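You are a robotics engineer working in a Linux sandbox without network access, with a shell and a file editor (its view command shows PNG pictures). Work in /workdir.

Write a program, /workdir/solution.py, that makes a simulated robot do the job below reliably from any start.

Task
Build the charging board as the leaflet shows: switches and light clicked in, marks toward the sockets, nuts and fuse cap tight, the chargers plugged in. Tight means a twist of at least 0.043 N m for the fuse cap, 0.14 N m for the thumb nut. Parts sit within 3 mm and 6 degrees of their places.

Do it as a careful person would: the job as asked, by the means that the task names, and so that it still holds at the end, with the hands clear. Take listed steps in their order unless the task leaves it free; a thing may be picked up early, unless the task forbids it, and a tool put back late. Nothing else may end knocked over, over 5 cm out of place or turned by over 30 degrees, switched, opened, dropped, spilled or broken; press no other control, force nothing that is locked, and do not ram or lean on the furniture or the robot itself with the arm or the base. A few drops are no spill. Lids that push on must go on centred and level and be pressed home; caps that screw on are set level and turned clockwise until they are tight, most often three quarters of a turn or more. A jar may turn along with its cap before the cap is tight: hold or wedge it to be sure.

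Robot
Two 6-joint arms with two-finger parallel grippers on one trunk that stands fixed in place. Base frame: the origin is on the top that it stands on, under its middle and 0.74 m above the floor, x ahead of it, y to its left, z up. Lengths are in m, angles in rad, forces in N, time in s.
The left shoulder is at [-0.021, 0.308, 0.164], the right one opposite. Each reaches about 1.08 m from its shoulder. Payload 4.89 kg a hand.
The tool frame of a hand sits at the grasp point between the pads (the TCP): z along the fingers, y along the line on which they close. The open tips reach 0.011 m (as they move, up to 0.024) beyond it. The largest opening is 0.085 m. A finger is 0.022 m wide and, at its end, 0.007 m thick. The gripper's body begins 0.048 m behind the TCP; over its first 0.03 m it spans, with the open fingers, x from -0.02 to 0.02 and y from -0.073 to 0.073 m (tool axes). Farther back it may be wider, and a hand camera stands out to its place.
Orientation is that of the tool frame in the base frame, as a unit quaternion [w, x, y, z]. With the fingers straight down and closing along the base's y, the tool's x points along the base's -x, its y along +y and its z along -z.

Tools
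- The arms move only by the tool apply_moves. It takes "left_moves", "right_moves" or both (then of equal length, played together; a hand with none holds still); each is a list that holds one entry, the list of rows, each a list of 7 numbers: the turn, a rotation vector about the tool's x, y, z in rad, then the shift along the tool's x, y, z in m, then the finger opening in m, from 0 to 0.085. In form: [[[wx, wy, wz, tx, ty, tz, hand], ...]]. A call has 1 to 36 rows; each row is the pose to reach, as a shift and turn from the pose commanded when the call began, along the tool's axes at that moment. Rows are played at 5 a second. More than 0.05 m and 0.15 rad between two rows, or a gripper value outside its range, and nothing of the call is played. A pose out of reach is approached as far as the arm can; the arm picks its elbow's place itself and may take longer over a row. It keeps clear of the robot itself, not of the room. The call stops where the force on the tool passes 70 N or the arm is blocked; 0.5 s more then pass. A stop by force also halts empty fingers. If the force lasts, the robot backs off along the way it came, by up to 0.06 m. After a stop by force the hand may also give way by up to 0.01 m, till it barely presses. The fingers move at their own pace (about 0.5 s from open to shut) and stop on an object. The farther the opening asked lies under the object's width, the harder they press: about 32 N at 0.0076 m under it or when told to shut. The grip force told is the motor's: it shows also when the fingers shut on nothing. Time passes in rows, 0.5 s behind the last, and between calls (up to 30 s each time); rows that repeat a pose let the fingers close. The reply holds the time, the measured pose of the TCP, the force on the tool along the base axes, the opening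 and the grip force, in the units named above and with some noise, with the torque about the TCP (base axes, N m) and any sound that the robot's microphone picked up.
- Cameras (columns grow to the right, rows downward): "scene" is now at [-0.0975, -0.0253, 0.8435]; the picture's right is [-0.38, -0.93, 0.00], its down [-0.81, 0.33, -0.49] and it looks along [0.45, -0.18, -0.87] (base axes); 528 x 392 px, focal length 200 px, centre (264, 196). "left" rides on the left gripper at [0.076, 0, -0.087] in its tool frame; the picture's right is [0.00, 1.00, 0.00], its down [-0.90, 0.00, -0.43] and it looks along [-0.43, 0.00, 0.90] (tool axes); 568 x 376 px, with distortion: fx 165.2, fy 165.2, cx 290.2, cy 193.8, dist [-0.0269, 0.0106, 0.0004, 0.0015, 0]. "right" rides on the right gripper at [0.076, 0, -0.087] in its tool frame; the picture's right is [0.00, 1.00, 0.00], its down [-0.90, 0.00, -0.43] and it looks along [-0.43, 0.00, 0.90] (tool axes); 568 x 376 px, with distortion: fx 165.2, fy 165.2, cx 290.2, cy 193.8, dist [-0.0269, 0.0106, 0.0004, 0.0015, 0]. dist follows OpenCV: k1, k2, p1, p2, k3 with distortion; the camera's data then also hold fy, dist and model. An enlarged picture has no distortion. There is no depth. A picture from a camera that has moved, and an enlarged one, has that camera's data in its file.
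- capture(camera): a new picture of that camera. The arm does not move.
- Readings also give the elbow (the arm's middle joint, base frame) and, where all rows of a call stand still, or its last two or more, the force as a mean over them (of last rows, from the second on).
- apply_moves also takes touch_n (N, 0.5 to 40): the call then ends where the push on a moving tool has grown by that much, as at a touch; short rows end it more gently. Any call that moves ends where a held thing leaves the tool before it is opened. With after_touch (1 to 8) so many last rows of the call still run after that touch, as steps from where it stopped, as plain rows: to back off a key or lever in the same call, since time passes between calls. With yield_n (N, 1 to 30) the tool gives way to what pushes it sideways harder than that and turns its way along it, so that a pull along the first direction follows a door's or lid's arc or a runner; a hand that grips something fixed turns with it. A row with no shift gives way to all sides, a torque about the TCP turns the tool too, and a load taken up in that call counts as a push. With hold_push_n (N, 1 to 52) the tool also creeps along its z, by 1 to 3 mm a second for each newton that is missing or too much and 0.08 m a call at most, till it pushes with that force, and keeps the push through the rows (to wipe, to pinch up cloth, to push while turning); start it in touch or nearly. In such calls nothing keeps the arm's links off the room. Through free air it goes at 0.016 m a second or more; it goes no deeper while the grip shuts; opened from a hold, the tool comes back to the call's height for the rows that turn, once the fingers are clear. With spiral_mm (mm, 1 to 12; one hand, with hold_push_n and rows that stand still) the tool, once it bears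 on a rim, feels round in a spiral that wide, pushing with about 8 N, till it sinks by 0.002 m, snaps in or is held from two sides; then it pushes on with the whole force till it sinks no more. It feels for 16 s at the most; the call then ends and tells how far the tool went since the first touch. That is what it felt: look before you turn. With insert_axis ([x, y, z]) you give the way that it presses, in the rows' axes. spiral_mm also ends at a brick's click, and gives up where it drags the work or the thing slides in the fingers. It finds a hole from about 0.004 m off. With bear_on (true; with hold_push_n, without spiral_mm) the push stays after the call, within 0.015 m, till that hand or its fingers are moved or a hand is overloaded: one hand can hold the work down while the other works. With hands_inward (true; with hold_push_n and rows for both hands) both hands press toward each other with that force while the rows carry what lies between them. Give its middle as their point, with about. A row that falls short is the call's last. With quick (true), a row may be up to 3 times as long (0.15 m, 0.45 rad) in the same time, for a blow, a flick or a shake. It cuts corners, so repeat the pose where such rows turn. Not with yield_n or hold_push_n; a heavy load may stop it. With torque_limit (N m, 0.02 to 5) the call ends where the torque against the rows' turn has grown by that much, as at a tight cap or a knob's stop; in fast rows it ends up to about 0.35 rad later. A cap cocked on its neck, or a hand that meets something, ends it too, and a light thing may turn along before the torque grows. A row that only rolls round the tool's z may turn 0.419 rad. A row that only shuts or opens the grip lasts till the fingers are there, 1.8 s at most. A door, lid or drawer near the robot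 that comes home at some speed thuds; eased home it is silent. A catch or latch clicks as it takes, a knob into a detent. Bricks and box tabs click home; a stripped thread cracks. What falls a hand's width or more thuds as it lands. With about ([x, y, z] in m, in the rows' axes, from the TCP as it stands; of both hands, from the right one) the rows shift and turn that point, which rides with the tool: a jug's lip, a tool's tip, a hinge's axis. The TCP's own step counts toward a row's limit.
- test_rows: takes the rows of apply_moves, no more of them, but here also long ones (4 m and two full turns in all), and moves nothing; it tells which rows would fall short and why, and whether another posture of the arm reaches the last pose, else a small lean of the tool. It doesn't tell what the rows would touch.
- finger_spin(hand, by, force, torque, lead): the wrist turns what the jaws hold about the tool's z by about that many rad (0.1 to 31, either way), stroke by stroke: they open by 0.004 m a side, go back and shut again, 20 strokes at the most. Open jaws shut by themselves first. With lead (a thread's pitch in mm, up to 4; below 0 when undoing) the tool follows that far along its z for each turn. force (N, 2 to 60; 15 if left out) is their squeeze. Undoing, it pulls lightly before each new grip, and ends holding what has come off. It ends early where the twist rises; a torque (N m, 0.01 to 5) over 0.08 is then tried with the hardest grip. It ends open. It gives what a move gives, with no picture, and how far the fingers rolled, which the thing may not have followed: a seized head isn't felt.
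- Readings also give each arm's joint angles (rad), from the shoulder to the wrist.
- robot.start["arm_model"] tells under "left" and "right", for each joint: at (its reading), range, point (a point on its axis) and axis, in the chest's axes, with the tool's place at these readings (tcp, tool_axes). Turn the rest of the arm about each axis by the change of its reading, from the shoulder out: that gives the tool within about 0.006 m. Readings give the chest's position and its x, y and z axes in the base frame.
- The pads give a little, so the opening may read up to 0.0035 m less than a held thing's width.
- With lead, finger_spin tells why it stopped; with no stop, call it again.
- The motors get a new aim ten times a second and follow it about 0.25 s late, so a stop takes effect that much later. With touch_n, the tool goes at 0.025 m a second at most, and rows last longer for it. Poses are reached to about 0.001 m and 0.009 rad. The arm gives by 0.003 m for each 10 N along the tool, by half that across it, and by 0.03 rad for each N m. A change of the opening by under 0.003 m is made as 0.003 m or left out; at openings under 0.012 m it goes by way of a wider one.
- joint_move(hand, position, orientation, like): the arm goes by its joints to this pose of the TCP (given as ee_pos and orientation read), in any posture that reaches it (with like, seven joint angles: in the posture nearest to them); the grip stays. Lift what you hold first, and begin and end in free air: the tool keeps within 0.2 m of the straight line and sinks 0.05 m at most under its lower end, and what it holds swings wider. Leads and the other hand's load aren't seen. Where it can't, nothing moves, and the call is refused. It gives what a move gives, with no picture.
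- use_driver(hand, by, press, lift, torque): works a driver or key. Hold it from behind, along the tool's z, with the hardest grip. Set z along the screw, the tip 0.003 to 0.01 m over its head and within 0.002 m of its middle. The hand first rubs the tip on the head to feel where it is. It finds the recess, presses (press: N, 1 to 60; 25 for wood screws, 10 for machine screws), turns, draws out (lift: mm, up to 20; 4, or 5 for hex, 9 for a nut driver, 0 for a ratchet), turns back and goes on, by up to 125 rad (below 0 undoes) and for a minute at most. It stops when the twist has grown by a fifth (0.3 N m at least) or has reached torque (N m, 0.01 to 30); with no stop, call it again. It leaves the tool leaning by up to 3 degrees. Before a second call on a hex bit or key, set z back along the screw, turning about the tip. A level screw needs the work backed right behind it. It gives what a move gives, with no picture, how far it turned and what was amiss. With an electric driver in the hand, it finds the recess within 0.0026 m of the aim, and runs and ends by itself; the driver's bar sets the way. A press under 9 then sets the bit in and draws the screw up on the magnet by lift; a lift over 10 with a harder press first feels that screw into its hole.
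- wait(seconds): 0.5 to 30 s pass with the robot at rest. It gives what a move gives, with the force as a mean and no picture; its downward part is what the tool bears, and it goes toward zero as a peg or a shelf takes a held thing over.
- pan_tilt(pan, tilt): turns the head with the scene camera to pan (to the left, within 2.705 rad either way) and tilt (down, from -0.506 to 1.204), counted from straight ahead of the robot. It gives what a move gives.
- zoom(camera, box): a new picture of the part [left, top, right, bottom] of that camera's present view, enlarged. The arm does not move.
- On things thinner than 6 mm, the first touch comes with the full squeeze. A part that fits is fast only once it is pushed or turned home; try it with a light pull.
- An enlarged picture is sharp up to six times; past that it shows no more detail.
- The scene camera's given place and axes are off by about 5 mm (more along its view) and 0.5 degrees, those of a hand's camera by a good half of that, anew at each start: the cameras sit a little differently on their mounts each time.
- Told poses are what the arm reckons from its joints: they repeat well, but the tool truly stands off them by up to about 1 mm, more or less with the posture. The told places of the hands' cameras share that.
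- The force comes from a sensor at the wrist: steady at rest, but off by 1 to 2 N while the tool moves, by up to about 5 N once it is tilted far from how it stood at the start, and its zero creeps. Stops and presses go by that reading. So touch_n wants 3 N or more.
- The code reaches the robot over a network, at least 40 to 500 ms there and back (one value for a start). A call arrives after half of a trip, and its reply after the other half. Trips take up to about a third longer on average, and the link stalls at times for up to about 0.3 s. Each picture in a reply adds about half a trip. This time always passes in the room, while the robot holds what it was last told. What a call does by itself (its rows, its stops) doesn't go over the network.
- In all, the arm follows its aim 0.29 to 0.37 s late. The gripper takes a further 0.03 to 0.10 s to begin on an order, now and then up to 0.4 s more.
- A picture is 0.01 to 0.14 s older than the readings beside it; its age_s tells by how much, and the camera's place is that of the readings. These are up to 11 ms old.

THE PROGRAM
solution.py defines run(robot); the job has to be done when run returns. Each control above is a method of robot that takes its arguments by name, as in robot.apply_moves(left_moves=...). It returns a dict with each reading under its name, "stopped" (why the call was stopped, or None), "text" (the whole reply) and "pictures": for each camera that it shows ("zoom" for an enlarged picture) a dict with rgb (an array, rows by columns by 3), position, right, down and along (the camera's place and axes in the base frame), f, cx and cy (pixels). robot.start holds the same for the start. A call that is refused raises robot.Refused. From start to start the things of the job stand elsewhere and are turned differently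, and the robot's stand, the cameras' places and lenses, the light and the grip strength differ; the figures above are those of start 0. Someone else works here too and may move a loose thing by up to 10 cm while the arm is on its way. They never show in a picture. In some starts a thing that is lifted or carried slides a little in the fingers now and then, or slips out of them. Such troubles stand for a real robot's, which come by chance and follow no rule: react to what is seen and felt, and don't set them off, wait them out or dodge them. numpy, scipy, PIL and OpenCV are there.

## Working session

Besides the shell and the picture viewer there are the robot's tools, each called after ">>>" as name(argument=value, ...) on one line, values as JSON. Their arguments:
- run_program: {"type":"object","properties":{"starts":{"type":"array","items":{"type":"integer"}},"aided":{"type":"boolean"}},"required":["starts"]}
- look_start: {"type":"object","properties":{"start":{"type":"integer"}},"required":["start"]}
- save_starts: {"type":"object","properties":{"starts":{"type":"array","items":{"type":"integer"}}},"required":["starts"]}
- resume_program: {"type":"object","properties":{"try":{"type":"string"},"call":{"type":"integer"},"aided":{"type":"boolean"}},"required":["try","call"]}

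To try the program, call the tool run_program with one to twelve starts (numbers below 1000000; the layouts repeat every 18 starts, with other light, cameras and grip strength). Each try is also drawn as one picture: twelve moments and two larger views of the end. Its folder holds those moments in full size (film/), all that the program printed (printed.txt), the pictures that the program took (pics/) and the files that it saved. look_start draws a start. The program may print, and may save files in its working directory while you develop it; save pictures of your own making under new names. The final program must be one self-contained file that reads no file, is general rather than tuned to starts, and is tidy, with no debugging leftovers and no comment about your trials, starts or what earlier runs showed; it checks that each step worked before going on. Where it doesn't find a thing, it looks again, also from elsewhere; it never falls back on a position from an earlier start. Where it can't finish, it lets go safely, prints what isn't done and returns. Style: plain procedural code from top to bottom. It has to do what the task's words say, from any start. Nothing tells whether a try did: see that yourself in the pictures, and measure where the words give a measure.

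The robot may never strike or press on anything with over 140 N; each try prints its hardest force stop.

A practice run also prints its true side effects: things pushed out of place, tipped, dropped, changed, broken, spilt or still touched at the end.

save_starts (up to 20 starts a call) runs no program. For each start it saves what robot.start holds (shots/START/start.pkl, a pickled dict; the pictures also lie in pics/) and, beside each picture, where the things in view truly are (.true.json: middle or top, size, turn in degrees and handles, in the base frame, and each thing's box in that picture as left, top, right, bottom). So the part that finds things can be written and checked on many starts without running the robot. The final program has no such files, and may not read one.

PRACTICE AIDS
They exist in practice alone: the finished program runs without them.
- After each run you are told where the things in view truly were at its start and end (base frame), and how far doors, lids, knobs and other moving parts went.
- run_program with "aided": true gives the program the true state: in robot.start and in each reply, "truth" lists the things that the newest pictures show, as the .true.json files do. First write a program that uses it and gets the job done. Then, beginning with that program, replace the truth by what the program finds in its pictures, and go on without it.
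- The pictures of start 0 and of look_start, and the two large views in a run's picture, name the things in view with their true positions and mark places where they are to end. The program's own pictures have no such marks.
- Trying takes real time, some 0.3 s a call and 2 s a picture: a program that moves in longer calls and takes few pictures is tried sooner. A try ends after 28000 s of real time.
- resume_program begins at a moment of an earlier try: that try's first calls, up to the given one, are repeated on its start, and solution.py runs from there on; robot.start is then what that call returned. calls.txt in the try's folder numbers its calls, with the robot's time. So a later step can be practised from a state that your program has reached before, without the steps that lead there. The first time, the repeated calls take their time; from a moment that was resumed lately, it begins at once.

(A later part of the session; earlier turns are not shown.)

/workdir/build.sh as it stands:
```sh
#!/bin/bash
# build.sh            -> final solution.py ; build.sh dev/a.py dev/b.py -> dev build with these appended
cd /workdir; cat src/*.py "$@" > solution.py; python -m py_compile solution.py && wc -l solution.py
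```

```bash
cd /workdir && cat tmp/dry.py tmp/t62.py dev/debug.py dev/e7.py dev/fast.py dev/drop.py; cat tmp/dry_a.txt | head -40
```

```text
exec(open('/workdir/dev/off.py').read())
import os
cv2.setNumThreads(1)
V=os.environ.get('V')
class Fake:
    class Refused(Exception): pass
    def __init__(s): s.T=dict(state['tool']); s.o=dict(state['opening']); s.w=0; s.rows=0
    def reply(s):
        r={'text':'snap','stopped':None}
        for h in HANDS:
            x,y,z,w=Rotation.from_matrix(s.T[h][:3,:3]).as_quat(); r.update({h+'_ee_pos':s.T[h][:3,3],h+'_orientation':[w,x,y,z],h+'_opening':s.o[h]})
        return r
    def apply_moves(s,**k):
        for h in HANDS:
            if h+'_moves' in k:
                row=np.array(k[h+'_moves'][0][-1]); s.T[h]=s.T[h]@pose(row[3:6],turn(row[:3])); s.o[h]=row[6] or s.w; s.rows+=len(k[h+'_moves'][0])+3
        return s.reply()
    def test_rows(s,**k): return s.reply()
    def finger_spin(s,**k): return dict(s.reply(),stopped='x',text='rose to the torque fingers rolled: 40.0')
inspect=lambda h,t:True
sight=lambda h,m:True
take=lambda *a:None
fit=lambda *a,**k:None
def standing_proud(h,t,seat): place(t,board()['T']@seat); return 0
support=lambda *a:1
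survey=lambda:None
_print=print
def print(*a,**k):
    if ' at (' not in str(a[0]): _print(*a,**k)
def adjust_camera(h): state['adjusted'].append(h)
def search(kind): return bool(loose(kind))
_plan=plan
def plan(thing,seat):
    t=time.process_time(); key=(id(thing),thing['T'].tobytes(),seat.tobytes(),len(state['barred']['left']),len(state['barred']['right']),thing.get('tries'))
    if key not in memo:
        m=memo[key]=_plan(thing,seat); dt=time.process_time()-t; T['plan']+=dt
        if V or not m or dt>8: print('   plan',thing['kind'],middle_of(thing).round(3),'%.1fs'%dt,m and (m["hand"], "FINAL" if m["final"] else end_pose(m)[:3, 3].round(3).tolist(), "tilt %.0f" % np.degrees(np.arccos(-m["pick"][2, 2].clip(-1, 1))), "up then %.0f" % end_pose(m)[2, 2], "w %.0f o %.0f cost %.1f" % (m["width"] * 1e3, m["opening"] * 1e3, m["cost"])),flush=True)
    m=memo[key]
    if m: state['robot'].w=m['width']
    return m
_travel=travel
def travel(h,g,*a):
    t=time.process_time()
    try: _travel(h,g,*a)
    finally:
        dt=time.process_time()-t; T['travel']+=dt
        if dt>6: print('   travel',h,g[:3,3].round(3),'%.1fs'%dt,flush=True)
_fw=find_way
def find_way(a,b,room,sp):
    t=time.process_time(); r=_fw(a,b,room,sp); dt=time.process_time()-t
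    if dt>2 or (r is None and len(sp)>2):
        print('     way',a.round(2),b.round(2),(room(np.array([a,b]))*1e3).round(1),r and len(r),'%.1fs'%dt,'L',posture('left').round(2),'R',posture('right').round(2),flush=True)
        if dt>5 and os.environ.get('STOP'): pickle.dump(dict(state={k:v for k,v in state.items() if k!='robot'},a=a,b=b),open('tmp/st/way.pkl','wb')); sys.exit()
    return r
_take_up=take_up
def take_up(thing,m):
    _take_up(thing,m); T['picks']+=1; T[m['hand']]+=1
_nudge=nudge
def nudge(thing):
    t=time.process_time(); a=middle_of(thing)
    try: _nudge(thing)
    except RuntimeError:
        pickle.dump(dict(state={k:v for k,v in state.items() if k!='robot'},thing=thing),open(f'tmp/st/fail_{n}_{thing["kind"].replace(" ","")}.pkl','wb')); raise EOFError('no plan')
    print('   nudge',thing['kind'],a.round(3),middle_of(thing).round(3),'%.1fs'%(time.process_time()-t),flush=True)
for n in map(int,sys.argv[1:]):
    state.clear(); state.update(pickle.load(open(f'tmp/st/{n}.pkl','rb'))); state.update(cruise=CRUISE,lost=[],taken=[],gone=[],busy=None,barred={h:[] for h in HANDS},adjusted=[]); state['fuse in stand']=True
    for t in of_kind('fuse cap'): t['T']=shift(*t['T'][:2,3],0)
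    for h in HANDS:
        if posture(h)[0]>1.3: state['tool'][h]=arm(h,np.array([0.0,0.4,0.4,0,PI/2,0]))[0][0]
    state['robot']=Fake(); memo={}; T=dict(plan=0,travel=0,picks=0,left=0,right=0); print('layout',n,flush=True)
    for step in STEPS:
        try: ok=do_step(*step)
        except EOFError as e: ok=False; print('  ',e)
        if not ok:
            print('   FAILED',step,flush=True)
            for t in loose(step[0])[:1]: t['T']=board()['T']@shift(*MM*np.array(step[1])); t['on']=board()
    print('  done',{k:round(v) for k,v in T.items()},'rows s',state['robot'].rows/5,flush=True)
exec(open('/workdir/dev/off.py').read())
m=restore('runs/023_start47/0097_sight.pkl')['move']
d=restore('runs/023_start47/0094_took.pkl'); hand='right'
tools=route(hand,aim(m),stump('left')); print(len(tools))
L=whole_arm('left',posture('left')); print('left',posture('left'))
for T in tools:
    q=postures(hand,T); links=arm(hand,q)[1]; b=link_balls(links[2:3]); b2=link_balls(links[3:4]); b1=link_balls(links[1:2])
    g=[(round(float(box_gaps(np.concatenate([b,b2,b1],1),boxes_of([t]),0.3)[0]),3),t['kind']) for t in state['things']]
    print(q[0].round(2),'mast %.3f %.3f %.3f'%(box_gaps(b1,MAST[:5],0.3)[0],box_gaps(b,MAST[:5],0.3)[0],box_gaps(b2,MAST[:5],0.3)[0]),'left %.3f'%capsule_gaps(np.concatenate([b,b2],1),L)[0],sorted(g)[0],'hand-upper %.3f'%capsule_gaps(placed(T[None],np.vstack([hand_balls(0.05),load_balls('socket',state['held'][hand]['grip'])])),links[1:3])[0], 'load-upper %.3f'%capsule_gaps(placed(T[None],np.vstack([load_balls('socket',state['held'][hand]['grip'])])),links[1:3])[0])


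# ---------------------------------------------------------------- dev hooks
import pickle, time, copy, traceback
np.set_printoptions(precision=4, suppress=True, linewidth=170)
DEV = {"n": 0, "t0": time.time(), "truth": {}}
_call = call
def call(control, **arguments):
    t = time.time()
    r = _call(control, **arguments)
    short = {k: (len(v[0]) if k.endswith("_moves") else v) for k, v in arguments.items()}
    extra = ""
    for h in HANDS:
        if (h + "_moves" in arguments or arguments.get("hand") == h) and control != "test_rows":
            extra = f"p={np.array(r[h+'_ee_pos'])} F={r[h+'_contact_force']} M={r[h+'_moment']} o={r[h+'_opening']} g={r[h+'_gripper_force']}"
    known = ("time_s", "left_", "right_", "chest", "head")
    words = " | ".join(l for l in r["text"].splitlines() if l.strip() and not l.startswith(known) and "joints allow a turn" not in l)
    DEV["n"] += 1
    with open("log.txt", "a") as f:
        f.write(f"[{DEV['n']}] t={r['time_s']} real={time.time()-DEV['t0']:.0f} {control} {short} {extra} {'STOP '+str(r['stopped']) if r['stopped'] else ''} {words[:700] if control not in ('zoom','capture') else ''}\n")
    if r.get("truth"):
        DEV["truth_now"] = r["truth"]
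    return r
def note(*a):
    with open("log.txt", "a") as f:
        print("   ", *a, file=f)
def dump(name, **what):
    st = {k: v for k, v in state.items() if k not in ("robot", "reply", "overview")}
    st["reply"] = {k: v for k, v in state["reply"].items() if k != "pictures"}
    def slim(p):
        return dict(p, root=None, rgb=cv2.imencode(".png", np.clip(p["rgb"], 0, 255).round().astype(np.uint8))[1], robot=cv2.imencode(".png", (p["robot"] * 5000).astype(np.uint16))[1], tones=None, grain=None)
    what = {k: slim(v) if isinstance(v, dict) and "rgb" in v else v for k, v in what.items()}
    pickle.dump(dict(what, state=st, truth=DEV.get("truth_now")), open(name + ".pkl", "wb"))

def rel(T, to=None):
    L = T if to is None else inverse(to) @ T
    return f"{(L[:3,3]*1e3).round(2)} rot {np.degrees(turn_vector(L)).round(2)}"
def draw(p, things=None):
    im = np.clip(p["rgb"], 0, 255).astype(np.uint8).copy()
    im = cv2.resize(im, None, fx=1.5, fy=1.5, interpolation=cv2.INTER_CUBIC)
    for t in (state["things"] if things is None else things):
        P, _, st = visible_edges(p, t, state["things"], most=1500)
        for (u, v), s in zip(project(p, carry(t["T"], P)), st):
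            cv2.circle(im, (int(round((u + .5) * 1.5 - .5)), int(round((v + .5) * 1.5 - .5))), 0, (0, 255, 0) if np.linalg.norm(s) > 1.5 else (255, 0, 255), -1)
    return im
def show(name, p=None):
    t = time.process_time()
    cv2.imwrite(f"{DEV['n']:04d}_{name}.jpg", draw(DEV["picture"] if p is None else p)[..., ::-1])
_take = take
def take(hand, points):
    DEV["picture"] = _take(hand, points)
    return DEV["picture"]
_inspect = inspect
def inspect(hand, thing):
    before = thing["T"]; st = copy.deepcopy(state["things"]); DEV["picture"] = None
    ok = _inspect(hand, thing)
    note("inspect", thing["kind"], bool(ok), "at", middle_of(thing), "up", thing["T"][2, :3].round(1), "moved", rel(thing["T"], before), "sup %.2f" % support(DEV["picture"], thing, state["things"]))
    show("inspect"); dump(f"{DEV['n']:04d}_inspect", picture=DEV["picture"], before=st, index=[t is thing for t in state["things"]].index(True))
    return ok
_sight = sight
def sight(hand, move):
    thing = state["held"][hand]; g = thing["grip"]; c = move["carrier"] and move["carrier"]["T"]; st = copy.deepcopy(state["things"])
    try:
        return _sight(hand, move)
    finally:
        note("sight", thing["kind"], "in hand", rel(thing["grip"] @ inverse(g), None), "sup %.2f" % support(DEV["picture"], thing, state["things"]),
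             "" if c is None else "carrier moved " + rel(move["carrier"]["T"], c) + " sup %.2f" % support(DEV["picture"], move["carrier"], state["things"]))
        show("sight"); dump(f"{DEV['n']:04d}_sight", picture=DEV["picture"], before=st, move=move)
_plan = plan
def plan(thing, seat):
    t = time.process_time(); m = _plan(thing, seat)
    note("plan", thing["kind"], middle_of(thing), "%.1fs" % (time.process_time() - t), m and (m["hand"], "FINAL" if m["final"] else end_pose(m)[:3, 3].round(3).tolist(), "tilt %.0f" % np.degrees(np.arccos(-m["pick"][2, 2].clip(-1, 1))), "up then %.0f" % end_pose(m)[2, 2], "w %.0f o %.0f cost %.1f" % (m["width"] * 1e3, m["opening"] * 1e3, m["cost"])))
    return m
_adjust = adjust_camera
def adjust_camera(hand):
    _adjust(hand)
    note("mount", hand, rel(state["mount"][hand]), "scene", rel(state["mount"]["scene"]), "base", rel(of_kind("base")[0]["T"]))
    show("adjust")
_survey = survey
def survey():
    _survey()
    note("survey missing", {k: COUNTS[k] - len(of_kind(k)) for k in COUNTS if len(of_kind(k)) < COUNTS[k]})
    show("survey", state["overview"]); dump(f"{DEV['n']:04d}_survey", picture=state["overview"])
def checkpoint(name):
    st = {k: v for k, v in state.items() if k not in ("robot", "reply")}
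    st["overview"] = dict(st["overview"], rgb=None, root=None, tones=None, grain=None, robot=st["overview"]["robot"].astype(np.float16)) if state["adjusted"] else st["overview"]
    st["reply"] = {k: v for k, v in state["reply"].items() if k != "pictures"}
    pickle.dump(dict(state=st, n=DEV["n"], pictures=state["robot"].start["pictures"]), open(f"cp_{name}.pkl", "wb")); note("CHECKPOINT", name, "call", DEV["n"])
def resume(robot, f):
    d = pickle.load(open(f, "rb")); state.update(d["state"]); state["robot"] = robot; DEV["n"] = d["n"]
    robot.start["pictures"] = d["pictures"]; state["overview"]["robot"] = np.float32(state["overview"]["robot"])
_fit = fit
def fit(pictures, loose, error, others, mount=0.0):
    if mount and len(pictures) > 1:
        dump(f"{DEV['n']:04d}_bundle", **{f"p{i}": p for i, p in enumerate(pictures)})
    _fit(pictures, loose, error, others, mount)

def true_near(thing):
    c = [t for t in DEV.get("truth_now") or [] if t["name"].split()[-1] in thing["kind"] or t["name"].split()[0] in thing["kind"]]
    if not c: return ""
    t = min(c, key=lambda t: np.linalg.norm(t["centre"] - middle_of(thing)))
    return f"TRUE d={((t['centre'] - middle_of(thing)) * 1e3).round(1)} z={t['foot_top_z']} tilt={t['tilt']}"
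_proud = standing_proud
def standing_proud(hand, thing, seat):
    r = _proud(hand, thing, seat)
    note("proud", thing["kind"], r and round(r * 1e3, 1), "sup %.2f" % support(DEV["picture"], thing, state["things"]), true_near(thing))
    show("done"); dump(f"{DEV['n']:04d}_done", picture=DEV["picture"], index=[t is thing for t in state["things"]].index(True), seat=seat)
    return r
_press = press
def press(m, force, **options):
    r = _press(m, force, **options)
    note("off", rel(state["held"][m["hand"]]["T"], end_pose(m)))
    return r
_lower = lower
def lower(hand, goal, touch=5.0):
    r = _lower(hand, goal, touch)
    if hand in state["held"] and state["reply"]["stopped"]:
        note("off", rel(state["held"][hand]["T"], end_pose(state["held"][hand]["move"])))
    return r
_take_up = take_up
def take_up(thing, m):
    _take_up(thing, m)
    note("took", thing["kind"], "in hand", rel(thing["grip"] @ inverse(m["grip"])), "sup %.2f" % support(DEV["picture"], thing, state["things"]), true_near(thing))
    show("took"); dump(f"{DEV['n']:04d}_took", picture=DEV["picture"])
_find_missing = find_missing
def find_missing(picture, tries):
    n = list(state["things"]); _find_missing(picture, tries)
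    if picture["camera"] != "scene":
        note("found", [(t["kind"], middle_of(t).round(3).tolist()) for t in state["things"] if not any(t is o for o in n)])
        show("wide", picture); dump(f"{DEV['n']:04d}_wide", picture=picture, before=n)
_print = print
def print(*a, **k):
    _print(*a, **k)
    if not k: note("PRINT", *a)
_do_step = do_step
def do_step(*step):
    i = STEPS.index(step); note("STEP", i, step); checkpoint(str(i))
    try:
        return _do_step(*step)
    except Exception:
        note("CRASH", traceback.format_exc()); raise
_nudge = nudge
def nudge(thing):
    a = middle_of(thing); dump(f"{DEV['n']:04d}_nudge", index=[t is thing for t in state["things"]].index(True)); _nudge(thing); note("nudged", thing["kind"], a, middle_of(thing))
_attempt = attempt
def attempt(action, *arguments):
    if DEV.get("troubles", 0) >= 5 and action in (bring_home, survey):
        return False
    r = _attempt(action, *arguments)
    if r is None and action is bring_home:
        DEV["troubles"] = DEV.get("troubles", 0) + 1
    return r
def run(robot):
    begin(robot)
    search("base")
    failed = 0
    for step in STEPS:
        DEV["troubles"] = 0
        try:
            ok = do_step(*step)
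        except Exception as e:
            print("crash", repr(e)); ok = False
            for hand in list(state["held"]):
                thing = state["held"][hand]; let_go(hand, 0.01); forget(thing)
        if not ok:
            print("FAILED", step); failed += 1
        if failed >= 3 or state["reply"]["time_s"] > 1700:
            break
    for hand in HANDS:
        attempt(back_off, hand)
_tighten = tighten
def tighten(move, entered, pitch, lead, torque):
    return True if pitch < 1.5 else _tighten(move, entered, pitch, lead, torque)
_proud2 = standing_proud
def standing_proud(hand, thing, seat):
    r = _proud2(hand, thing, seat)
    return 0 if thing["kind"] == "thumb nut" else r
_follow = follow
def follow(hand, tools, opening=None):
    th = state["held"].get(hand)
    rng = DEV.setdefault("rng", np.random.default_rng(int(abs(board()["T"][0, 3]) * 1e6) if of_kind("base") else 1)) if th else None
    if th and th["move"]["final"] and len(tools) > 5 and th["kind"] != "fuse" and DEV.get("dropped") != DEV["step"]:
        DEV["dropped"] = DEV["step"]
        if rng.random() < {"cover": 1.0, "small switch": 0.3}.get(th["kind"], 0.45):
            local = np.array([carry(inverse(board()["T"]) @ T @ th["grip"], MODELS[th["kind"]]["middle"]) for T in tools])
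            over = np.flatnonzero((np.abs(local[:, 0]) < 0.2) & (np.abs(local[:, 1]) < 0.095) & (np.arange(len(tools)) > 1))
            over = over[np.unique(local[over].round(3), axis=0, return_index=True)[1]]
            k = int(rng.choice(over)) if len(over) else len(tools) - 1
            _follow(hand, tools[:k + 1])
            note("INJECTED DROP", th["kind"], local[k])
            set_fingers(hand, th["move"]["width"] + 0.02); set_fingers(hand, 0)
            raise RuntimeError("injected drop")
    return _follow(hand, tools, opening)
_do_step2 = do_step
def do_step(*step):
    DEV["step"] = step
    return _do_step2(*step)
layout 2
   plan small switch [ 0.138 -0.331  0.011] 0.7s None
   plan small switch [ 0.071 -0.3    0.011] 0.6s None
   plan small switch [ 0.138 -0.331  0.011] 0.7s None
   plan small switch [ 0.071 -0.3    0.011] 0.6s None
   plan small switch [ 0.138 -0.331  0.011] 0.7s None
   nudge small switch [ 0.138 -0.331  0.011] [ 0.165 -0.378  0.011] 0.8s
   plan small switch [ 0.071 -0.3    0.011] 0.5s None
   plan small switch [ 0.071 -0.3    0.011] 0.5s None
   nudge small switch [ 0.071 -0.3    0.011] [ 0.126 -0.3    0.011] 0.5s
  done {'plan': 28, 'travel': 3, 'picks': 33, 'left': 6, 'right': 27} rows s 614.6
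layout 4
  done {'plan': 26, 'travel': 3, 'picks': 32, 'left': 8, 'right': 24} rows s 566.2
layout 11
   plan small switch [ 0.078 -0.067  0.011] 0.7s None
   plan small switch [ 0.078 -0.067  0.011] 0.7s None
   plan small switch [ 0.078 -0.067  0.011] 0.8s None
   plan small switch [ 0.078 -0.067  0.011] 0.8s None
   plan small switch [ 0.078 -0.067  0.011] 0.7s None
   nudge small switch [ 0.078 -0.067  0.011] [ 0.133 -0.067  0.011] 1.6s
  done {'plan': 33, 'travel': 3, 'picks': 33, 'left': 4, 'right': 29} rows s 576.4
layout 8
  done {'plan': 25, 'travel': 3, 'picks': 31, 'left': 14, 'right': 17} rows s 566.2
```

```bash
cd /workdir && export OMP_NUM_THREADS=1 OPENBLAS_NUM_THREADS=1 && ./build.sh && cat dev/off.py | head -30 && (python tmp/dry.py 0 1 2 3 4 5 6 7 8 > tmp/dry_a.txt 2>&1 & python tmp/dry.py 9 10 11 12 13 14 15 16 17 > tmp/dry_b.txt 2>&1; wait); cat tmp/dry_a.txt tmp/dry_b.txt
```

```text
2189 solution.py
# offline helpers: exec the sources
import glob,pickle,sys,time,json,types,os
for _f in sorted(glob.glob('/workdir/src/*.py')): exec(compile(open(_f).read(),_f,'exec'))
np.set_printoptions(precision=4, suppress=True, linewidth=170)
def start(i):
    r=types.SimpleNamespace(start=pickle.load(open(f'/workdir/shots/{i}/start.pkl','rb'))); begin(r); return r
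def sv(f,im): cv2.imwrite(f,np.clip(im,0,255).astype(np.uint8)[...,::-1])
def tiles(ims,n):
    H=max(i.shape[0] for i in ims); W=max(i.shape[1] for i in ims)
    ims=[np.pad(np.clip(i,0,255).astype(np.uint8),((0,H-i.shape[0]),(0,W-i.shape[1]),(0,0))) for i in ims]
    ims=ims+[0*ims[0]]*(-len(ims)%n)
    return np.vstack([np.hstack(ims[i:i+n]) for i in range(0,len(ims),n)])
def restore(f):
    d=pickle.load(open(f,'rb')); state.clear(); state.update(d['state']); state.setdefault('astray',set())
    for k,v in d.items():
        if isinstance(v,dict) and 'rgb' in v:
            v['rgb']=cv2.imdecode(v['rgb'],-1); v['robot']=cv2.imdecode(v['robot'],-1).astype(np.float32)/5000
            v['root']=cv2.GaussianBlur(np.sqrt(v['rgb'].astype(np.float32)),(0,0),0.9); v.pop('tones',None); v.pop('grain',None)
    return d
def draw(p,things=None,scale=1,label=True):
    im=cv2.resize(np.clip(p['rgb'],0,255).astype(np.uint8),None,fx=scale,fy=scale,interpolation=cv2.INTER_CUBIC)
    for t in (state['things'] if things is None else things):
        P,Tn,st=visible_edges(p,t,state["things"],most=1500)
        if not len(P): continue
        for (u,v),s in zip(project(p,carry(t['T'],P)),st):
            cv2.circle(im,(int(round((u+.5)*scale-.5)),int(round((v+.5)*scale-.5))),0,(0,255,0) if np.linalg.norm(s)>1.5 else (255,0,255),-1)
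        if label:
            u,v=project(p,middle_of(t))*scale
            cv2.putText(im,t['kind'][:7],(int(u)-15,int(v)+int(32*scale)),0,0.4,(255,255,0))
    return im
layout 0
  done {'plan': 31, 'travel': 2, 'picks': 32, 'left': 8, 'right': 24} rows s 551.8
layout 1
  done {'plan': 23, 'travel': 2, 'picks': 29, 'left': 4, 'right': 25} rows s 510.8
layout 2
   plan small switch [ 0.138 -0.331  0.011] 0.7s None
   plan small switch [ 0.071 -0.3    0.011] 0.6s None
   plan small switch [ 0.138 -0.331  0.011] 0.7s None
   plan small switch [ 0.071 -0.3    0.011] 0.6s None
   plan small switch [ 0.138 -0.331  0.011] 0.7s None
   nudge small switch [ 0.138 -0.331  0.011] [ 0.165 -0.378  0.011] 0.8s
   plan small switch [ 0.071 -0.3    0.011] 0.5s None
   plan small switch [ 0.071 -0.3    0.011] 0.6s None
   nudge small switch [ 0.071 -0.3    0.011] [ 0.126 -0.3    0.011] 0.5s
  done {'plan': 28, 'travel': 3, 'picks': 33, 'left': 6, 'right': 27} rows s 604.8
layout 3
   plan socket [ 0.16  -0.351  0.015] 1.3s None
   plan socket [ 0.16  -0.351  0.015] 1.3s None
   plan socket [ 0.16  -0.351  0.015] 1.3s None
   plan socket [ 0.16  -0.351  0.015] 1.3s None
   plan socket [ 0.16  -0.351  0.015] 1.3s None
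   nudge socket [ 0.16  -0.351  0.015] [ 0.132 -0.303  0.015] 0.4s
  done {'plan': 27, 'travel': 3, 'picks': 31, 'left': 9, 'right': 22} rows s 566.4
layout 4
  done {'plan': 26, 'travel': 4, 'picks': 32, 'left': 10, 'right': 22} rows s 562.2
layout 5
  done {'plan': 21, 'travel': 3, 'picks': 29, 'left': 2, 'right': 27} rows s 507.0
layout 6
  done {'plan': 18, 'travel': 2, 'picks': 29, 'left': 3, 'right': 26} rows s 501.4
layout 7
  done {'plan': 22, 'travel': 3, 'picks': 29, 'left': 4, 'right': 25} rows s 516.0
layout 8
  done {'plan': 25, 'travel': 3, 'picks': 31, 'left': 14, 'right': 17} rows s 566.0
layout 9
   FAILED ('socket', (120, 33, 18))
   FAILED ('main switch', (-112, -37, 18))
  done {'plan': 32, 'travel': 2, 'picks': 31, 'left': 30, 'right': 1} rows s 500.2
layout 10
  done {'plan': 26, 'travel': 2, 'picks': 32, 'left': 3, 'right': 29} rows s 527.6
layout 11
   plan small switch [ 0.078 -0.067  0.011] 0.8s None
   plan small switch [ 0.078 -0.067  0.011] 0.7s None
   plan small switch [ 0.078 -0.067  0.011] 0.7s None
   plan small switch [ 0.078 -0.067  0.011] 0.8s None
   plan small switch [ 0.078 -0.067  0.011] 0.8s None
   nudge small switch [ 0.078 -0.067  0.011] [ 0.133 -0.067  0.011] 1.7s
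  done {'plan': 32, 'travel': 3, 'picks': 33, 'left': 4, 'right': 29} rows s 576.8
layout 12
     way [ 0.6   0.4   0.5  -0.    1.57 -0.24] [-1.6   0.4   0.5  -0.    1.57 -0.24] [16. 16.] None 2.2s L [1.18 0.58 0.1  0.   1.57 0.42] R [ 0.6   0.4   0.5  -0.    1.57 -0.24]
     way [ 0.6   0.4   0.5  -0.    1.57 -0.24] [-1.6   0.4   0.35 -0.    1.57 -0.24] [16. 16.] None 2.2s L [1.18 0.58 0.1  0.   1.57 0.42] R [ 0.6   0.4   0.5  -0.    1.57 -0.24]
     way [ 0.6   0.4   0.5  -0.    1.57 -0.24] [-1.6   0.4   0.5  -0.    1.57 -0.24] [16. 16.] None 4.2s L [1.18 0.58 0.1  0.   1.57 0.42] R [ 0.6   0.4   0.5  -0.    1.57 -0.24]
     way [ 0.6   0.4   0.5  -0.    1.57 -0.24] [-1.6   0.4   0.35 -0.    1.57 -0.24] [16. 16.] None 4.3s L [1.18 0.58 0.1  0.   1.57 0.42] R [ 0.6   0.4   0.5  -0.    1.57 -0.24]
     way [2.1  0.35 0.11 0.39 2.27 2.14] [0.81 0.79 0.11 0.35 0.85 1.07] [2. 2.] 3 2.8s L [2.1  0.35 0.03 0.39 2.27 2.14] R [0.18 0.21 0.1  0.   1.57 0.94]
  done {'plan': 31, 'travel': 8, 'picks': 31, 'left': 16, 'right': 15} rows s 555.4
layout 13
   plan main switch [ 0.084 -0.037  0.017] 2.0s None
   plan main switch [ 0.084 -0.037  0.017] 2.0s None
   nudge main switch [ 0.084 -0.037  0.017] [0.112 0.011 0.017] 1.0s
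  done {'plan': 30, 'travel': 3, 'picks': 30, 'left': 8, 'right': 22} rows s 537.8
layout 14
   plan pilot light [0.214 0.51  0.007] 0.5s None
   plan pilot light [0.214 0.51  0.007] 0.5s None
   no plan
   FAILED ('pilot light', (-157, -45, 18))
  done {'plan': 15, 'travel': 2, 'picks': 26, 'left': 24, 'right': 2} rows s 459.0
layout 15
  done {'plan': 24, 'travel': 3, 'picks': 30, 'left': 2, 'right': 28} rows s 532.0
layout 16
  done {'plan': 25, 'travel': 3, 'picks': 31, 'left': 26, 'right': 5} rows s 523.0
layout 17
  done {'plan': 31, 'travel': 4, 'picks': 33, 'left': 25, 'right': 8} rows s 558.2
```

```bash
cd /workdir && cat src/55_finding.py
```

```text
# ---------------------------------------------------------------- finding things by their colours

def tones(rgb, grey):
    """Lightness, warmth and greenness of colours, counted from the table's grey."""
    r, g, b = np.moveaxis(np.log((np.asarray(rgb, np.float32) + 12) / (np.asarray(grey, np.float32) + 12)), -1, 0)
    return np.stack([(r + g + b) / 3, (r - b) / 2, g - (r + b) / 2], axis=-1)


def pixels_at(image, pixels, outside=0):
    pixels = pixels.astype(np.float32)
    return cv2.remap(image, pixels[..., 0], pixels[..., 1], cv2.INTER_LINEAR, borderValue=outside)


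def grid(columns, rows):
    return np.stack(np.meshgrid(columns, rows), axis=-1)


def expected(picture, things, pixels):
    """The colours that these things would give the pixels, and the heights at which they would."""
    eye = view(picture)[:3, 3]
    share, colours = cast(things, eye, unproject(picture, pixels.reshape(-1, 2)))
    return colours.reshape(pixels.shape[:-1]), eye[2] * (1 - np.minimum(share, 1)).reshape(pixels.shape[:-1])


def even_out(picture):
    """Give a picture its tones, freed of the light's strength and colour."""
    height, width = picture["rgb"].shape[:2]
    pixels = grid(np.arange(4, width, 8), np.arange(4, height, 8))
    colours = expected(picture, state["things"], pixels)[0]
    greys = np.log((pixels_at(cv2.blur(picture["rgb"].astype(np.float32), (5, 5)), pixels) + 12) / (PALETTE[colours] + 12))
    usable = (pixels_at(picture["robot"], pixels) > 8.9) & (inside_table(unproject(picture, pixels)) > 0)
    trust = usable * np.select([colours == GREY, colours == WHITE, colours == BROWN], [1, 0.1, 0.03]) + 1e-6
    x, y = np.moveaxis(pixels / width - 0.5, -1, 0)
    terms = np.stack([1 + 0 * x, x, y, x * x, x * y, y * y], axis=-1)
    field = np.median(greys[trust >= np.sort(trust, axis=None)[-150]], axis=0)
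    for tolerance in (0.3, 0.2, 0.15):
        weighted = terms * (trust / (1 + np.sum(((greys - field) / tolerance) ** 2, axis=2)) ** 3)[..., None]
        stiffness = np.diag([0, 1, 1, 1, 1, 1]) * (0.001 * weighted[..., 0].sum() + 0.2)
        field = terms @ np.linalg.solve(np.tensordot(weighted, terms, ((0, 1), (0, 1))) + stiffness, np.tensordot(weighted, greys, ((0, 1), (0, 1))))
    picture["tones"] = tones(picture["rgb"], cv2.resize(np.exp(field) * (PALETTE[GREY] + 12) - 12, (width, height)))


def likeness(seen, close):
    """How well tones answer to each colour of the palette, from 0 down to -4.

    Close to the hand, its shade may darken them more, and black may glint.
    """
    hues, light = tones(PALETTE, PALETTE[GREY])[:, 1:], seen[..., :1]
    darkest, lightest = DARKEST - 0.3 * close, LIGHTEST + 0.4 * close * (np.arange(len(PALETTE)) == BLACK)
    off = (seen[..., None, 1:] - hues) / (0.03 + 0.25 * np.abs(hues) + 0.03 * np.clip(-light, 0, 2)[..., None])
    return -np.minimum(np.maximum(darkest - light, 0) / 0.28 + (np.maximum(light - lightest, 0) / 0.17) ** 2
                       + np.sum(off ** 2, axis=-1) / 2, 4)


def gains(picture, pixels, step, things, height):
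    """At each of these pixels, step apart: how much better each colour would explain it than the things do.

    Also the height at which the things show there, which is infinite where the robot hides the view.
    What is sought is at most of this height.
    """
    if "tones" not in picture:
        even_out(picture)
    fits = likeness(pixels_at(cv2.blur(picture["tones"], (int(step) | 1,) * 2), pixels), picture["camera"] != "scene")
    colours, heights = expected(picture, things, pixels)
    gain = fits - np.take_along_axis(fits, colours[..., None], axis=2)
    gain *= np.where((colours != GREY)[..., None] & (gain > 0), 0.4, 1)
    over_table = np.maximum(inside_table(unproject(picture, pixels)), inside_table(unproject(picture, pixels, height))) > -0.01
    heights[pixels_at(picture["robot"], pixels) < 8.9] = np.inf
    return (np.where(over_table[..., None], gain, -0.5) * (heights < height + 0.02)[..., None]).astype(np.float32), heights


def grain(image, faint):
    """The direction of an image's edges, as vectors of twice the angle; about one long where the step is over faint."""
    gx, gy = (cv2.Sobel(image, cv2.CV_32F, *order) / 8 for order in ((1, 0), (0, 1)))
    field = np.stack([np.sum(gx * gx - gy * gy, axis=2), np.sum(2 * gx * gy, axis=2)], axis=-1)
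    return field / (np.linalg.norm(field, axis=2, keepdims=True) + faint ** 2)


def sharp_edges(picture, pixels, step):
    """The grain of the picture at these pixels, step apart, without the soft edges of shadows."""
    if "grain" not in picture:
        root = picture["root"]
        picture["grain"] = grain(root, 0.2) * np.linalg.norm(grain(root - cv2.GaussianBlur(root, (0, 0), 2), 0.15), axis=2, keepdims=True)
    field = pixels_at(cv2.blur(picture["grain"], (int(2 * step) | 1,) * 2), pixels) * max(step, 1.5) * 0.8
    return np.float32(field / np.maximum(np.linalg.norm(field, axis=2, keepdims=True), 1))


def slid_to(picture, thing, pixel):
    """The thing slid on its level till its middle shows at the pixel."""
    middle = middle_of(thing)
    return dict(thing, T=shift(*unproject(picture, pixel, middle[2]) - middle) @ thing["T"])


def odds(thing):
    """How likely it is for a thing to rest as it does."""
    kind, up, raised_up = thing["kind"], thing["T"][2, :3], outline(thing)[:, 2].min() > 0.005
    if up[2] > 0.5:
        return (1 if raised_up else 0.4) if kind in CHARGERS else (0.6 if raised_up else 1)
    if up[2] < -0.5:
        return 0.3
    return (1 if kind in LYING and (kind in ROUND or up[0] > 0.5) else 0.7) * (0.6 if raised_up else 1)


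def locate(picture, pixel, guesses, span, others, cells=14):
    """The guesses, each slid to where it explains the picture best within span of the pixel; the best comes first.

    A guess's score grows with its gain, its area and the edges that it meets; its fill is the mean gain,
    and seen the share of it that is in view.
    """
    guesses = [slid_to(picture, guess, pixel) for guess in guesses]
    scale = picture["f"] / np.linalg.norm(middle_of(guesses[0]) - view(picture)[:3, 3])
    extents = [np.abs(project(picture, outline(guess)) - pixel).max() for guess in guesses]
    step = max(max(extents) / cells, 1.0)
    play_ = int(span * scale / step + 0.5)
    steps = np.arange(-cells - play_, cells + play_ + 1) * step
    pixels = pixel + grid(steps, steps)
    top = max(outline(guess)[:, 2].max() for guess in guesses)
    gain, fronts = gains(picture, pixels, step, others, top)
    seen = fronts < top + 0.02
    edges = sharp_edges(picture, pixels, step) * seen[..., None]
    merit = gain + np.float32(0.3) * ((picture["camera"] != "scene") & (fronts > 0.02) & (fronts < top - 0.006))[..., None]
    results = []
    for guess, extent in zip(guesses, extents):
        spare = max(cells - int(extent / step) - 1, 0)
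        wide, narrow = (slice(k, len(steps) - k) for k in (spare, spare + play_))
        colours, heights = expected(picture, [guess], pixels[narrow, narrow])
        scores = np.zeros((2 * play_ + 1,) * 2, np.float32)
        for colour in set(np.unique(colours)) - {GREY}:
            scores += cv2.matchTemplate(merit[wide, wide, colour], np.float32(colours == colour), cv2.TM_CCORR)
        due = grain(np.sqrt(PALETTE[colours]), 0.5)
        met = cv2.matchTemplate(edges[wide, wide], due, cv2.TM_CCORR)
        owed = cv2.matchTemplate(np.float32(seen[wide, wide]), np.linalg.norm(due, axis=2), cv2.TM_CCORR)
        sharpness = np.maximum(met, 1) ** 2 / (owed + 5)
        row, column = np.unravel_index((np.maximum(scores, 0) * sharpness).argmax(), scores.shape)
        window = np.s_[spare + row:spare + row + len(colours), spare + column:spare + column + len(colours)]
        shown = (colours != GREY) & (heights > fronts[window] - 0.004)
        total = np.take_along_axis(gain[window], colours[..., None], axis=2)[shown].sum()
        results.append(dict(slid_to(picture, guess, pixel + (np.array([column, row]) - play_) * step),
                            score=max(total + 0.3 * shown.sum(), 0) * sharpness[row, column] * (step / scale) ** 3 * odds(guess),
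                            fill=total / max(shown.sum(), 1), seen=shown.sum() / max(np.sum(colours != GREY), 1)))
    return sorted(results, key=lambda result: -result["score"])


def rested(kind, T, top=0.0):
    """The pose T lowered or raised till the thing rests at the height top."""
    return raised(T, top + FEET * (kind == "base") - carry(T, MODELS[kind]["hull"])[:, 2].min())


def guesses_for(kind, top=0.0):
    """The ways in which such a thing may rest on a top of this height."""
    lies = [np.eye(4), spin(EY, PI), spin(EY, -PI / 2), spin(EX, PI / 2), spin(EY, PI / 2), spin(EX, -PI / 2)]
    lies = lies[:(0 if top else 1) if kind in FURNITURE else 3 if kind in ROUND else 6 if kind in CHARGERS else 4]
    lies = [rested(kind, T, top) for T in (lies[2:] if kind == "fuse" else lies)]
    if kind in CHARGERS:
        lies[0] = shift(0, 0, top) if top == RACK_TOP else rested(kind, spin(EX, 0.2), top)
    yaws = np.linspace(0, 2 * PI, 48 if kind in LARGE else 16, endpoint=False)
    return [{"kind": kind, "T": spin(EZ, yaw) @ T} for T in lies for yaw in (yaws[:1] if kind in ROUND and abs(T[2, 2]) > 0.9 else yaws)]


def askew_guesses(kind):
    """The ways in which such a thing may have come to lean or lie on others."""
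    guesses = []
    for guess, top in product(guesses_for(kind), (0, 0.02, 0.04)):
        leans = np.outer((-0.3, 0.3), guess["T"][:3, 0]) if kind == "cover" else drum(0, 0, (900, 0))[::3]
        guesses += [dict(guess, T=rested(kind, pose(rotation=turn(lean)) @ guess["T"], top), askew=True) for lean in (0 * EZ, *leans)]
    return guesses


def possible(guesses, others):
    """Those of the guesses that have room and rest on something; a small part that lies askew may have sunk into a pocket."""
    bases, rest = (boxes_of([o for o in others if (o["kind"] == "base") == wanted]) for wanted in (True, False))
    kept = np.zeros(len(guesses), bool)
    for kind in {guess["kind"] for guess in guesses}:
        chosen = [k for k, guess in enumerate(guesses) if guess["kind"] == kind]
        balls = placed(np.array([guesses[k]["T"] for k in chosen]), load_balls(kind, np.eye(4)))
        askew = np.array([bool(guesses[k].get("askew")) for k in chosen])
        gaps = np.array([box_gaps(balls, bases), box_gaps(balls, rest + MAST), (balls[..., 2] - balls[..., 3]).min(1)])
        gaps[0] += 0.01 * (askew & (gaps[0] < -0.005) & (gaps[2] > 0.012) & (kind != "cover"))
        kept[chosen] = (kind == "leaflet" and gaps[:2].min(0) > -0.008) | (np.abs(gaps.min(0)) < 0.008 + 0.004 * askew)
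    taken = np.reshape([middle_of(o) for o in others], (-1, 3))
    return [guess for guess, keep in zip(guesses, kept)
            if keep and inside_table(middle_of(guess)) > 0.01 and np.all(np.linalg.norm(taken - middle_of(guess), axis=1) > 0.009)]


def refine(picture, guess, others):
    """A guess turned in small steps till it explains the picture best; one that lies askew is tipped and raised too."""
    size, span = np.ptp(MODELS[guess["kind"]]["hull"], axis=0), 0.15 * MODELS[guess["kind"]]["radius"]
    if guess.get("askew"):
        swings = np.minimum(0.2, 0.02 / np.sqrt(size @ size - size ** 2))
        rounds = [np.array(list(product((0, -share, share), repeat=4))) * (0.008, *swings) for share in (1, 1, 0.5)]
    else:
        rounds = [np.outer(np.linspace(-0.2, 0.2, 7), (0, *guess["T"][2, :3]))]
    for steps in rounds:
        near = [dict(guess, T=raised(guess["T"], step[0]) @ pose(rotation=turn(step[1:]))) for step in steps]
        near = locate(picture, project(picture, middle_of(guess)), near, span, others, 20)
        guess = (possible(near, others) + near)[0]
    return guess


def twins(thing):
    """The poses in which a thing would show about the same outline."""
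    kind, T = thing["kind"], thing["T"]
    if kind in ROUND:
        turns = [np.eye(4), spin(EY, PI)]
    else:
        quarters = (0,) if kind in ("leaflet", "rack", "stand") else (0, 2) if kind in LARGE + ("small switch",) else range(4)
        turns = [spin(EZ, k * PI / 2) for k in quarters]
    about, lowest = pose(MODELS[kind]["boxes"][0][0][:3, 3] if kind in CHARGERS else MODELS[kind]["middle"]), outline(thing)[:, 2].min()
    lowest -= FEET * (kind == "base")
    poses = [T @ about @ change for change in turns]
    if kind in ("base", "cover"):
        poses = [P @ shift(x, 0, 0) for P in poses for x in (0, -0.06, 0.06)]
    if kind in CHARGERS and abs(T[2, 2]) < 0.5 and not thing.get("askew"):
        poses = [nudged(P, (0, 0, 0, 0, 0, k * PI / 2)) for P in poses for k in range(4)]
    return [rested(kind, P @ inverse(about), lowest) for P in poses]


def pin_down(picture, guesses, error, others):
    """Fit each guess to the picture's edges, and give the one that the picture bears out best.

    The scene camera's distance is not known well, so large things may seem to lie higher or lower in its picture.
    """
    results = []
    for guess in guesses:
        trial, give = dict(guess), 0.01 * (picture["camera"] == "scene" and guess["kind"] in LARGE)
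        if guess.get("askew"):
            fit([picture], [(trial, np.diag([0.01, 0.01, 0.01, 0.2, 0.2, 0.2]))], 2 * error, others)
            guess = trial
        fit([picture], [(trial, np.diag([0.01, 0.01, give, 0, 0, 0.2]))], error, others)
        level = dict(trial, T=raised(trial["T"], guess["T"][2, 3] - trial["T"][2, 3]))
        results.append(dict(locate(picture, project(picture, middle_of(trial)), [level], 0, others, 30)[0], support=support(picture, trial, others)))
    return max(results, key=lambda result: result["score"] * (result["support"] ** 3 + 0.001))


def best_match(picture, pixel, guesses, span, others, likely):
    """What lies at the pixel, and how, if it is one of the guesses or one of the likely things as it is; else None.

    Glossy black may look as grey as the table, so what merely confirms an earlier sight may be faint.
    """
    short, askew = {}, guesses[0].get("askew")
    for found in locate(picture, pixel, guesses, span, others):
        on_top = picture["camera"] != "scene" and outline(found)[:, 2].min() > 0.015
        if found["fill"] > (-0.2 if on_top else 0.3) and found["seen"] > (0.6 if askew and found["kind"] != "cover" else 0.25):
            up = found["T"][2, :3] * ((2, 2, 2) if askew else EZ)
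            short.setdefault((found["kind"], *np.round(up), round(found["T"][2, 3] / 0.012)), found)
    short = possible(list(short.values()), others)[:6 if askew else 4]
    finer = list(likely) + [refine(picture, found, others) for found in short]
    if not finer:
        return None
    error = 0.08 * MODELS[finer[0]["kind"]]["radius"] + 0.001
    found = pin_down(picture, finer, error, others)
    alike = [locate(picture, project(picture, middle_of(twin)), [twin], 0.005, others, 20)[0]
             for twin in (dict(found, T=T) for T in twins(found))]
    alike = sorted(alike, key=lambda twin: -twin["score"])[:4]
    if found.get("askew") and found["support"] < 0.9:
        found = pin_down(picture, [found] + [refine(picture, twin, others) for twin in alike], error, others)
    else:
        found = pin_down(picture, [found] + alike, 0.002, others)
    if found["kind"] == "leaflet":
        needed = 0.2 if found["fill"] > 2.2 else 1.0
    elif picture["camera"] == "scene":
        needed = 0.85 + max(0.8 - found["fill"], 0) + refuted(found)
    elif likely and np.linalg.norm(middle_of(found) - middle_of(likely[0])) < 0.004 and MODELS[found["kind"]]["colours"][0] == BLACK:
        needed = 0.85 + 0.1 * (found["fill"] > 0.6)
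    else:
        needed = 0.95 + 0.4 * max(0.6 - found["fill"], 0) + bool(found.get("askew")) * (0.05 + 0.15 * (not likely and refuted(found)))
    return found if possible([found], others) and found["support"] > needed - 0.3 * found["seen"] else None


def identify(picture, pixel, kinds, span, others, likely=()):
    """The thing of one of these kinds that lies at the pixel, or None; what has gone astray may lie on others, or askew."""
    guesses = [guess for top, kind in product(tops_at(picture, pixel, span), kinds) for guess in guesses_for(kind, top)
               if not top or kind in state["astray"] or (top == RACK_TOP and kind in CHARGERS)]
    found = best_match(picture, pixel, guesses, span, others, likely)
    close = np.linalg.norm(unproject(picture, pixel) - view(picture)[:3, 3]) < 0.42
    astray = [kind for kind in kinds if kind in state["astray"] and (kind == "cover" or close)]
    if astray and (not found or found["support"] < 0.85):
        leaning = best_match(picture, pixel, [guess for kind in astray for guess in askew_guesses(kind)], span, others, ())
        if leaning and (not found or leaning["support"] > found["support"] + 0.1):
            return leaning
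    return found


def refuted(thing):
    """Whether a close look has shown that no such thing is at this place."""
    return any(gone["kind"] == thing["kind"] and np.linalg.norm((middle_of(gone) - middle_of(thing))[:2]) < 0.015 for gone in state["gone"])


def of_kind(kind):
    return [thing for thing in state["things"] if thing["kind"] == kind]


def missing(kind):
    return len(of_kind(kind)) < COUNTS[kind]


def forget(thing):
    state["things"] = [o for o in all_but(thing) if o.get("on") is not thing]


def discover(picture, kinds, tries):
    """Explain what is new in the picture by such things of these kinds as are missing."""
    size = max(MODELS[kind]["radius"] for kind in kinds)
    step = max(size / 16 * picture["f"] / view(picture)[2, 3], 2)
    pixels = grid(*(np.arange(0, n, step) for n in picture["rgb"].shape[1::-1]))
    fresh = np.ones(pixels.shape[:2], np.uint8)
    gain = None
    while tries:
        sought = [kind for kind in kinds if missing(kind)]
        if not sought:
            return
        if gain is None:
            gain = gains(picture, pixels, step, state["things"], max(MODELS[kind]["hull"][:, 2].max() for kind in kinds))[0]
        colours = [colour for kind in sought for colour in MODELS[kind]["colours"][:1 if kind in LARGE else None]]
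        news = cv2.GaussianBlur(gain[..., colours].max(2, initial=0), (0, 0), 5 if kinds[0] in LARGE else 2) * fresh
        row, column = np.unravel_index(news.argmax(), news.shape)
        if news.max() < 0.5:
            return
        found = identify(picture, pixels[row, column], sought, 0.7 * size, state["things"])
        if found:
            state["things"].append(found)
            gain = None
        else:
            patches = cv2.connectedComponents(np.uint8(news > 0.6 * news.max()))[1]
            fresh[cv2.dilate(np.uint8(patches == patches[row, column]), np.ones((7, 7))) > 0] = 0
            tries -= 1


def tops_at(picture, pixel, span):
    """The heights of the tops on which something may rest that shows within span of this pixel."""
    covered = any("on" in cover for cover in of_kind("cover"))
    tops = [0.0]
    on_board = [("base", top) for top in ((BASE_TOP + COVER_TOP,) if covered else (BASE_TOP, FACE_TOP))]
    for kind, top in on_board + [("rack", RACK_TOP), ("cover", COVER_TOP), ("stand", STAND_TOP)]:
        for thing in of_kind(kind):
            point = carry(inverse(thing["T"]), unproject(picture, pixel, top + 0.015))
            if "on" not in thing and np.all(np.abs(point[:2]) < MODELS[kind]["hull"][:, :2].max(0) + span):
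                tops.append(top)
    return tops
```

```bash
cd /workdir && export OMP_NUM_THREADS=1 OPENBLAS_NUM_THREADS=1 && python tmp/t62.py; cat tmp/t57.py; cat tmp/t60.py; cat dev/ed.py
```

```text
16
left [ 0.5957  0.702   0.3479 -0.0045  1.5652 -0.4282]
[ 0.6   0.12  0.04  0.79  1.67 -0.1 ] mast 0.203 0.229 0.228 left 0.407 (0.088, 'socket') hand-upper 0.048 load-upper 0.075
[ 0.6   0.12  0.06  0.79  1.67 -0.1 ] mast 0.203 0.229 0.235 left 0.425 (0.088, 'socket') hand-upper 0.050 load-upper 0.060
[ 0.6   0.12  0.08  0.79  1.67 -0.1 ] mast 0.203 0.229 0.243 left 0.442 (0.088, 'socket') hand-upper 0.046 load-upper 0.046
[ 0.6   0.12  0.1   0.79  1.67 -0.1 ] mast 0.203 0.229 0.251 left 0.453 (0.088, 'socket') hand-upper 0.033 load-upper 0.033
[ 0.6   0.12  0.1   0.79  1.67 -0.1 ] mast 0.203 0.229 0.251 left 0.453 (0.088, 'socket') hand-upper 0.033 load-upper 0.033
[0.62 0.15 0.11 0.78 1.62 0.01] mast 0.205 0.230 0.243 left 0.443 (0.089, 'socket') hand-upper 0.053 load-upper 0.053
[0.63 0.17 0.11 0.77 1.56 0.12] mast 0.206 0.231 0.237 left 0.429 (0.09, 'socket') hand-upper 0.073 load-upper 0.073
[0.65 0.2  0.12 0.75 1.5  0.22] mast 0.207 0.233 0.231 left 0.415 (0.091, 'socket') hand-upper 0.096 load-upper 0.096
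[0.65 0.2  0.12 0.75 1.5  0.22] mast 0.207 0.233 0.231 left 0.415 (0.091, 'socket') hand-upper 0.096 load-upper 0.096
[0.66 0.24 0.12 0.74 1.43 0.28] mast 0.209 0.234 0.222 left 0.389 (0.092, 'socket') hand-upper 0.130 load-upper 0.130
[0.67 0.27 0.12 0.72 1.36 0.33] mast 0.210 0.235 0.217 left 0.364 (0.093, 'socket') hand-upper 0.165 load-upper 0.165
[0.69 0.31 0.12 0.7  1.29 0.39] mast 0.211 0.228 0.210 left 0.340 (0.093, 'socket') hand-upper 0.202 load-upper 0.202
[0.7  0.34 0.11 0.69 1.22 0.44] mast 0.213 0.221 0.203 left 0.317 (0.094, 'socket') hand-upper 0.241 load-upper 0.241
[0.71 0.38 0.11 0.67 1.15 0.5 ] mast 0.214 0.214 0.198 left 0.295 (0.095, 'socket') hand-upper 0.280 load-upper 0.280
[0.72 0.41 0.11 0.66 1.08 0.55] mast 0.215 0.208 0.193 left 0.274 (0.096, 'socket') hand-upper 0.315 load-upper 0.320
[0.72 0.41 0.11 0.66 1.08 0.55] mast 0.215 0.208 0.193 left 0.274 (0.096, 'socket') hand-upper 0.315 load-upper 0.320
exec(open('/workdir/dev/off.py').read())
CASES=[('47/0479','small switch',(292,190)),('48/0044','socket',(293,181)),('48/0528','small switch',(293,184)),('49/0351','small switch',(298,163)),('49/0798','white charger',(301,258)),('53/0355','pilot light',(291,189))]
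def desc(x): return f"{x['kind']} {middle_of(x).round(3)} up {x['T'][2,:3].round(2)} yaw {np.degrees(np.arctan2(x['T'][1,0],x['T'][0,0])):.0f} "+' '.join(f'{k} {x[k]:.3g}' for k in ('score','fill','seen','support') if k in x)
_pd=pin_down
def pin_down(p,gs,e,o):
    r=_pd(p,gs,e,o); print('    out',len(gs),desc(r),r.get('askew')); LAST.append(r); return r
ims=[]
for c,kind,px in CASES:
    LAST=[]
    d=restore(f'runs/023_start{c}_wide.pkl'); p=d['picture']; state['things']=d['before']; state['astray'].add(kind)
    size=MODELS[kind]['radius']; t=time.time()
    print(c,kind)
    r=identify(p,np.array(px,float)+(8,-6),[kind],float(sys.argv[1]),state['things']); print('  ->',r and desc(r), '%.1fs'%(time.time()-t))
    print('   ',[ (t['centre'],t['tilt'],t['foot_top_z']) for t in d['truth'] or [] if kind.split()[-1] in t['name'] and t['centre'][2]>0.036])
    im=draw(p,[r] if r else LAST[-1:],scale=3,label=False); ims+=[im[px[1]*3-180:px[1]*3+180,px[0]*3-180:px[0]*3+180]]
sv('tmp/a.png',tiles(ims,3))
exec(open('/workdir/tmp/off_024.py').read())
cv2.setNumThreads(1)
for f in sys.argv[1:]:
    d=restore(f); p=d['picture']; old=[(t['kind'],middle_of(t).round(3).tolist()) for t in state['things'] if not any(t is o for o in d['before'])]
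    state['things']=list(d['before']); t=time.time(); find_missing(p,6); new=[t_ for t_ in state['things'] if not any(t_ is o for o in d['before'])]
    print(f[5:-9],'%.0fs'%(time.time()-t),'missing',[k for k in COUNTS if missing(k)],'OLD',old)
    for x in new:
        c=[t for t in d['truth'] or [] if t['name'].split()[-1] in x['kind'] or t['name'].split()[0] in x['kind']]
        e=min([np.linalg.norm(t['centre']-middle_of(x)) for t in c]+[9])
        print('     NEW',x['kind'],middle_of(x).round(3),x['T'][2,:3].round(2),round(x.get('support',0),2),round(x.get('fill',0),2),x.get('askew'),'err %.0f'%(e*1e3),flush=True)
def sub(f,a,b):
    f='/workdir/src/'+f if not f.startswith(('/','dev','tmp')) else f
    s=open(f).read(); assert s.count(a)==1,(f,a,s.count(a)); open(f,'w').write(s.replace(a,b))
def cut(f,a,b,new):
    """replace from marker a up to (not including) marker b"""
    f='/workdir/src/'+f if not f.startswith(('/','dev','tmp')) else f
    s=open(f).read(); assert s.count(a)==1,(f,a,s.count(a)); i=s.index(a); j=len(s) if b is None else s.index(b,i+1); open(f,'w').write(s[:i]+new+s[j:])
```

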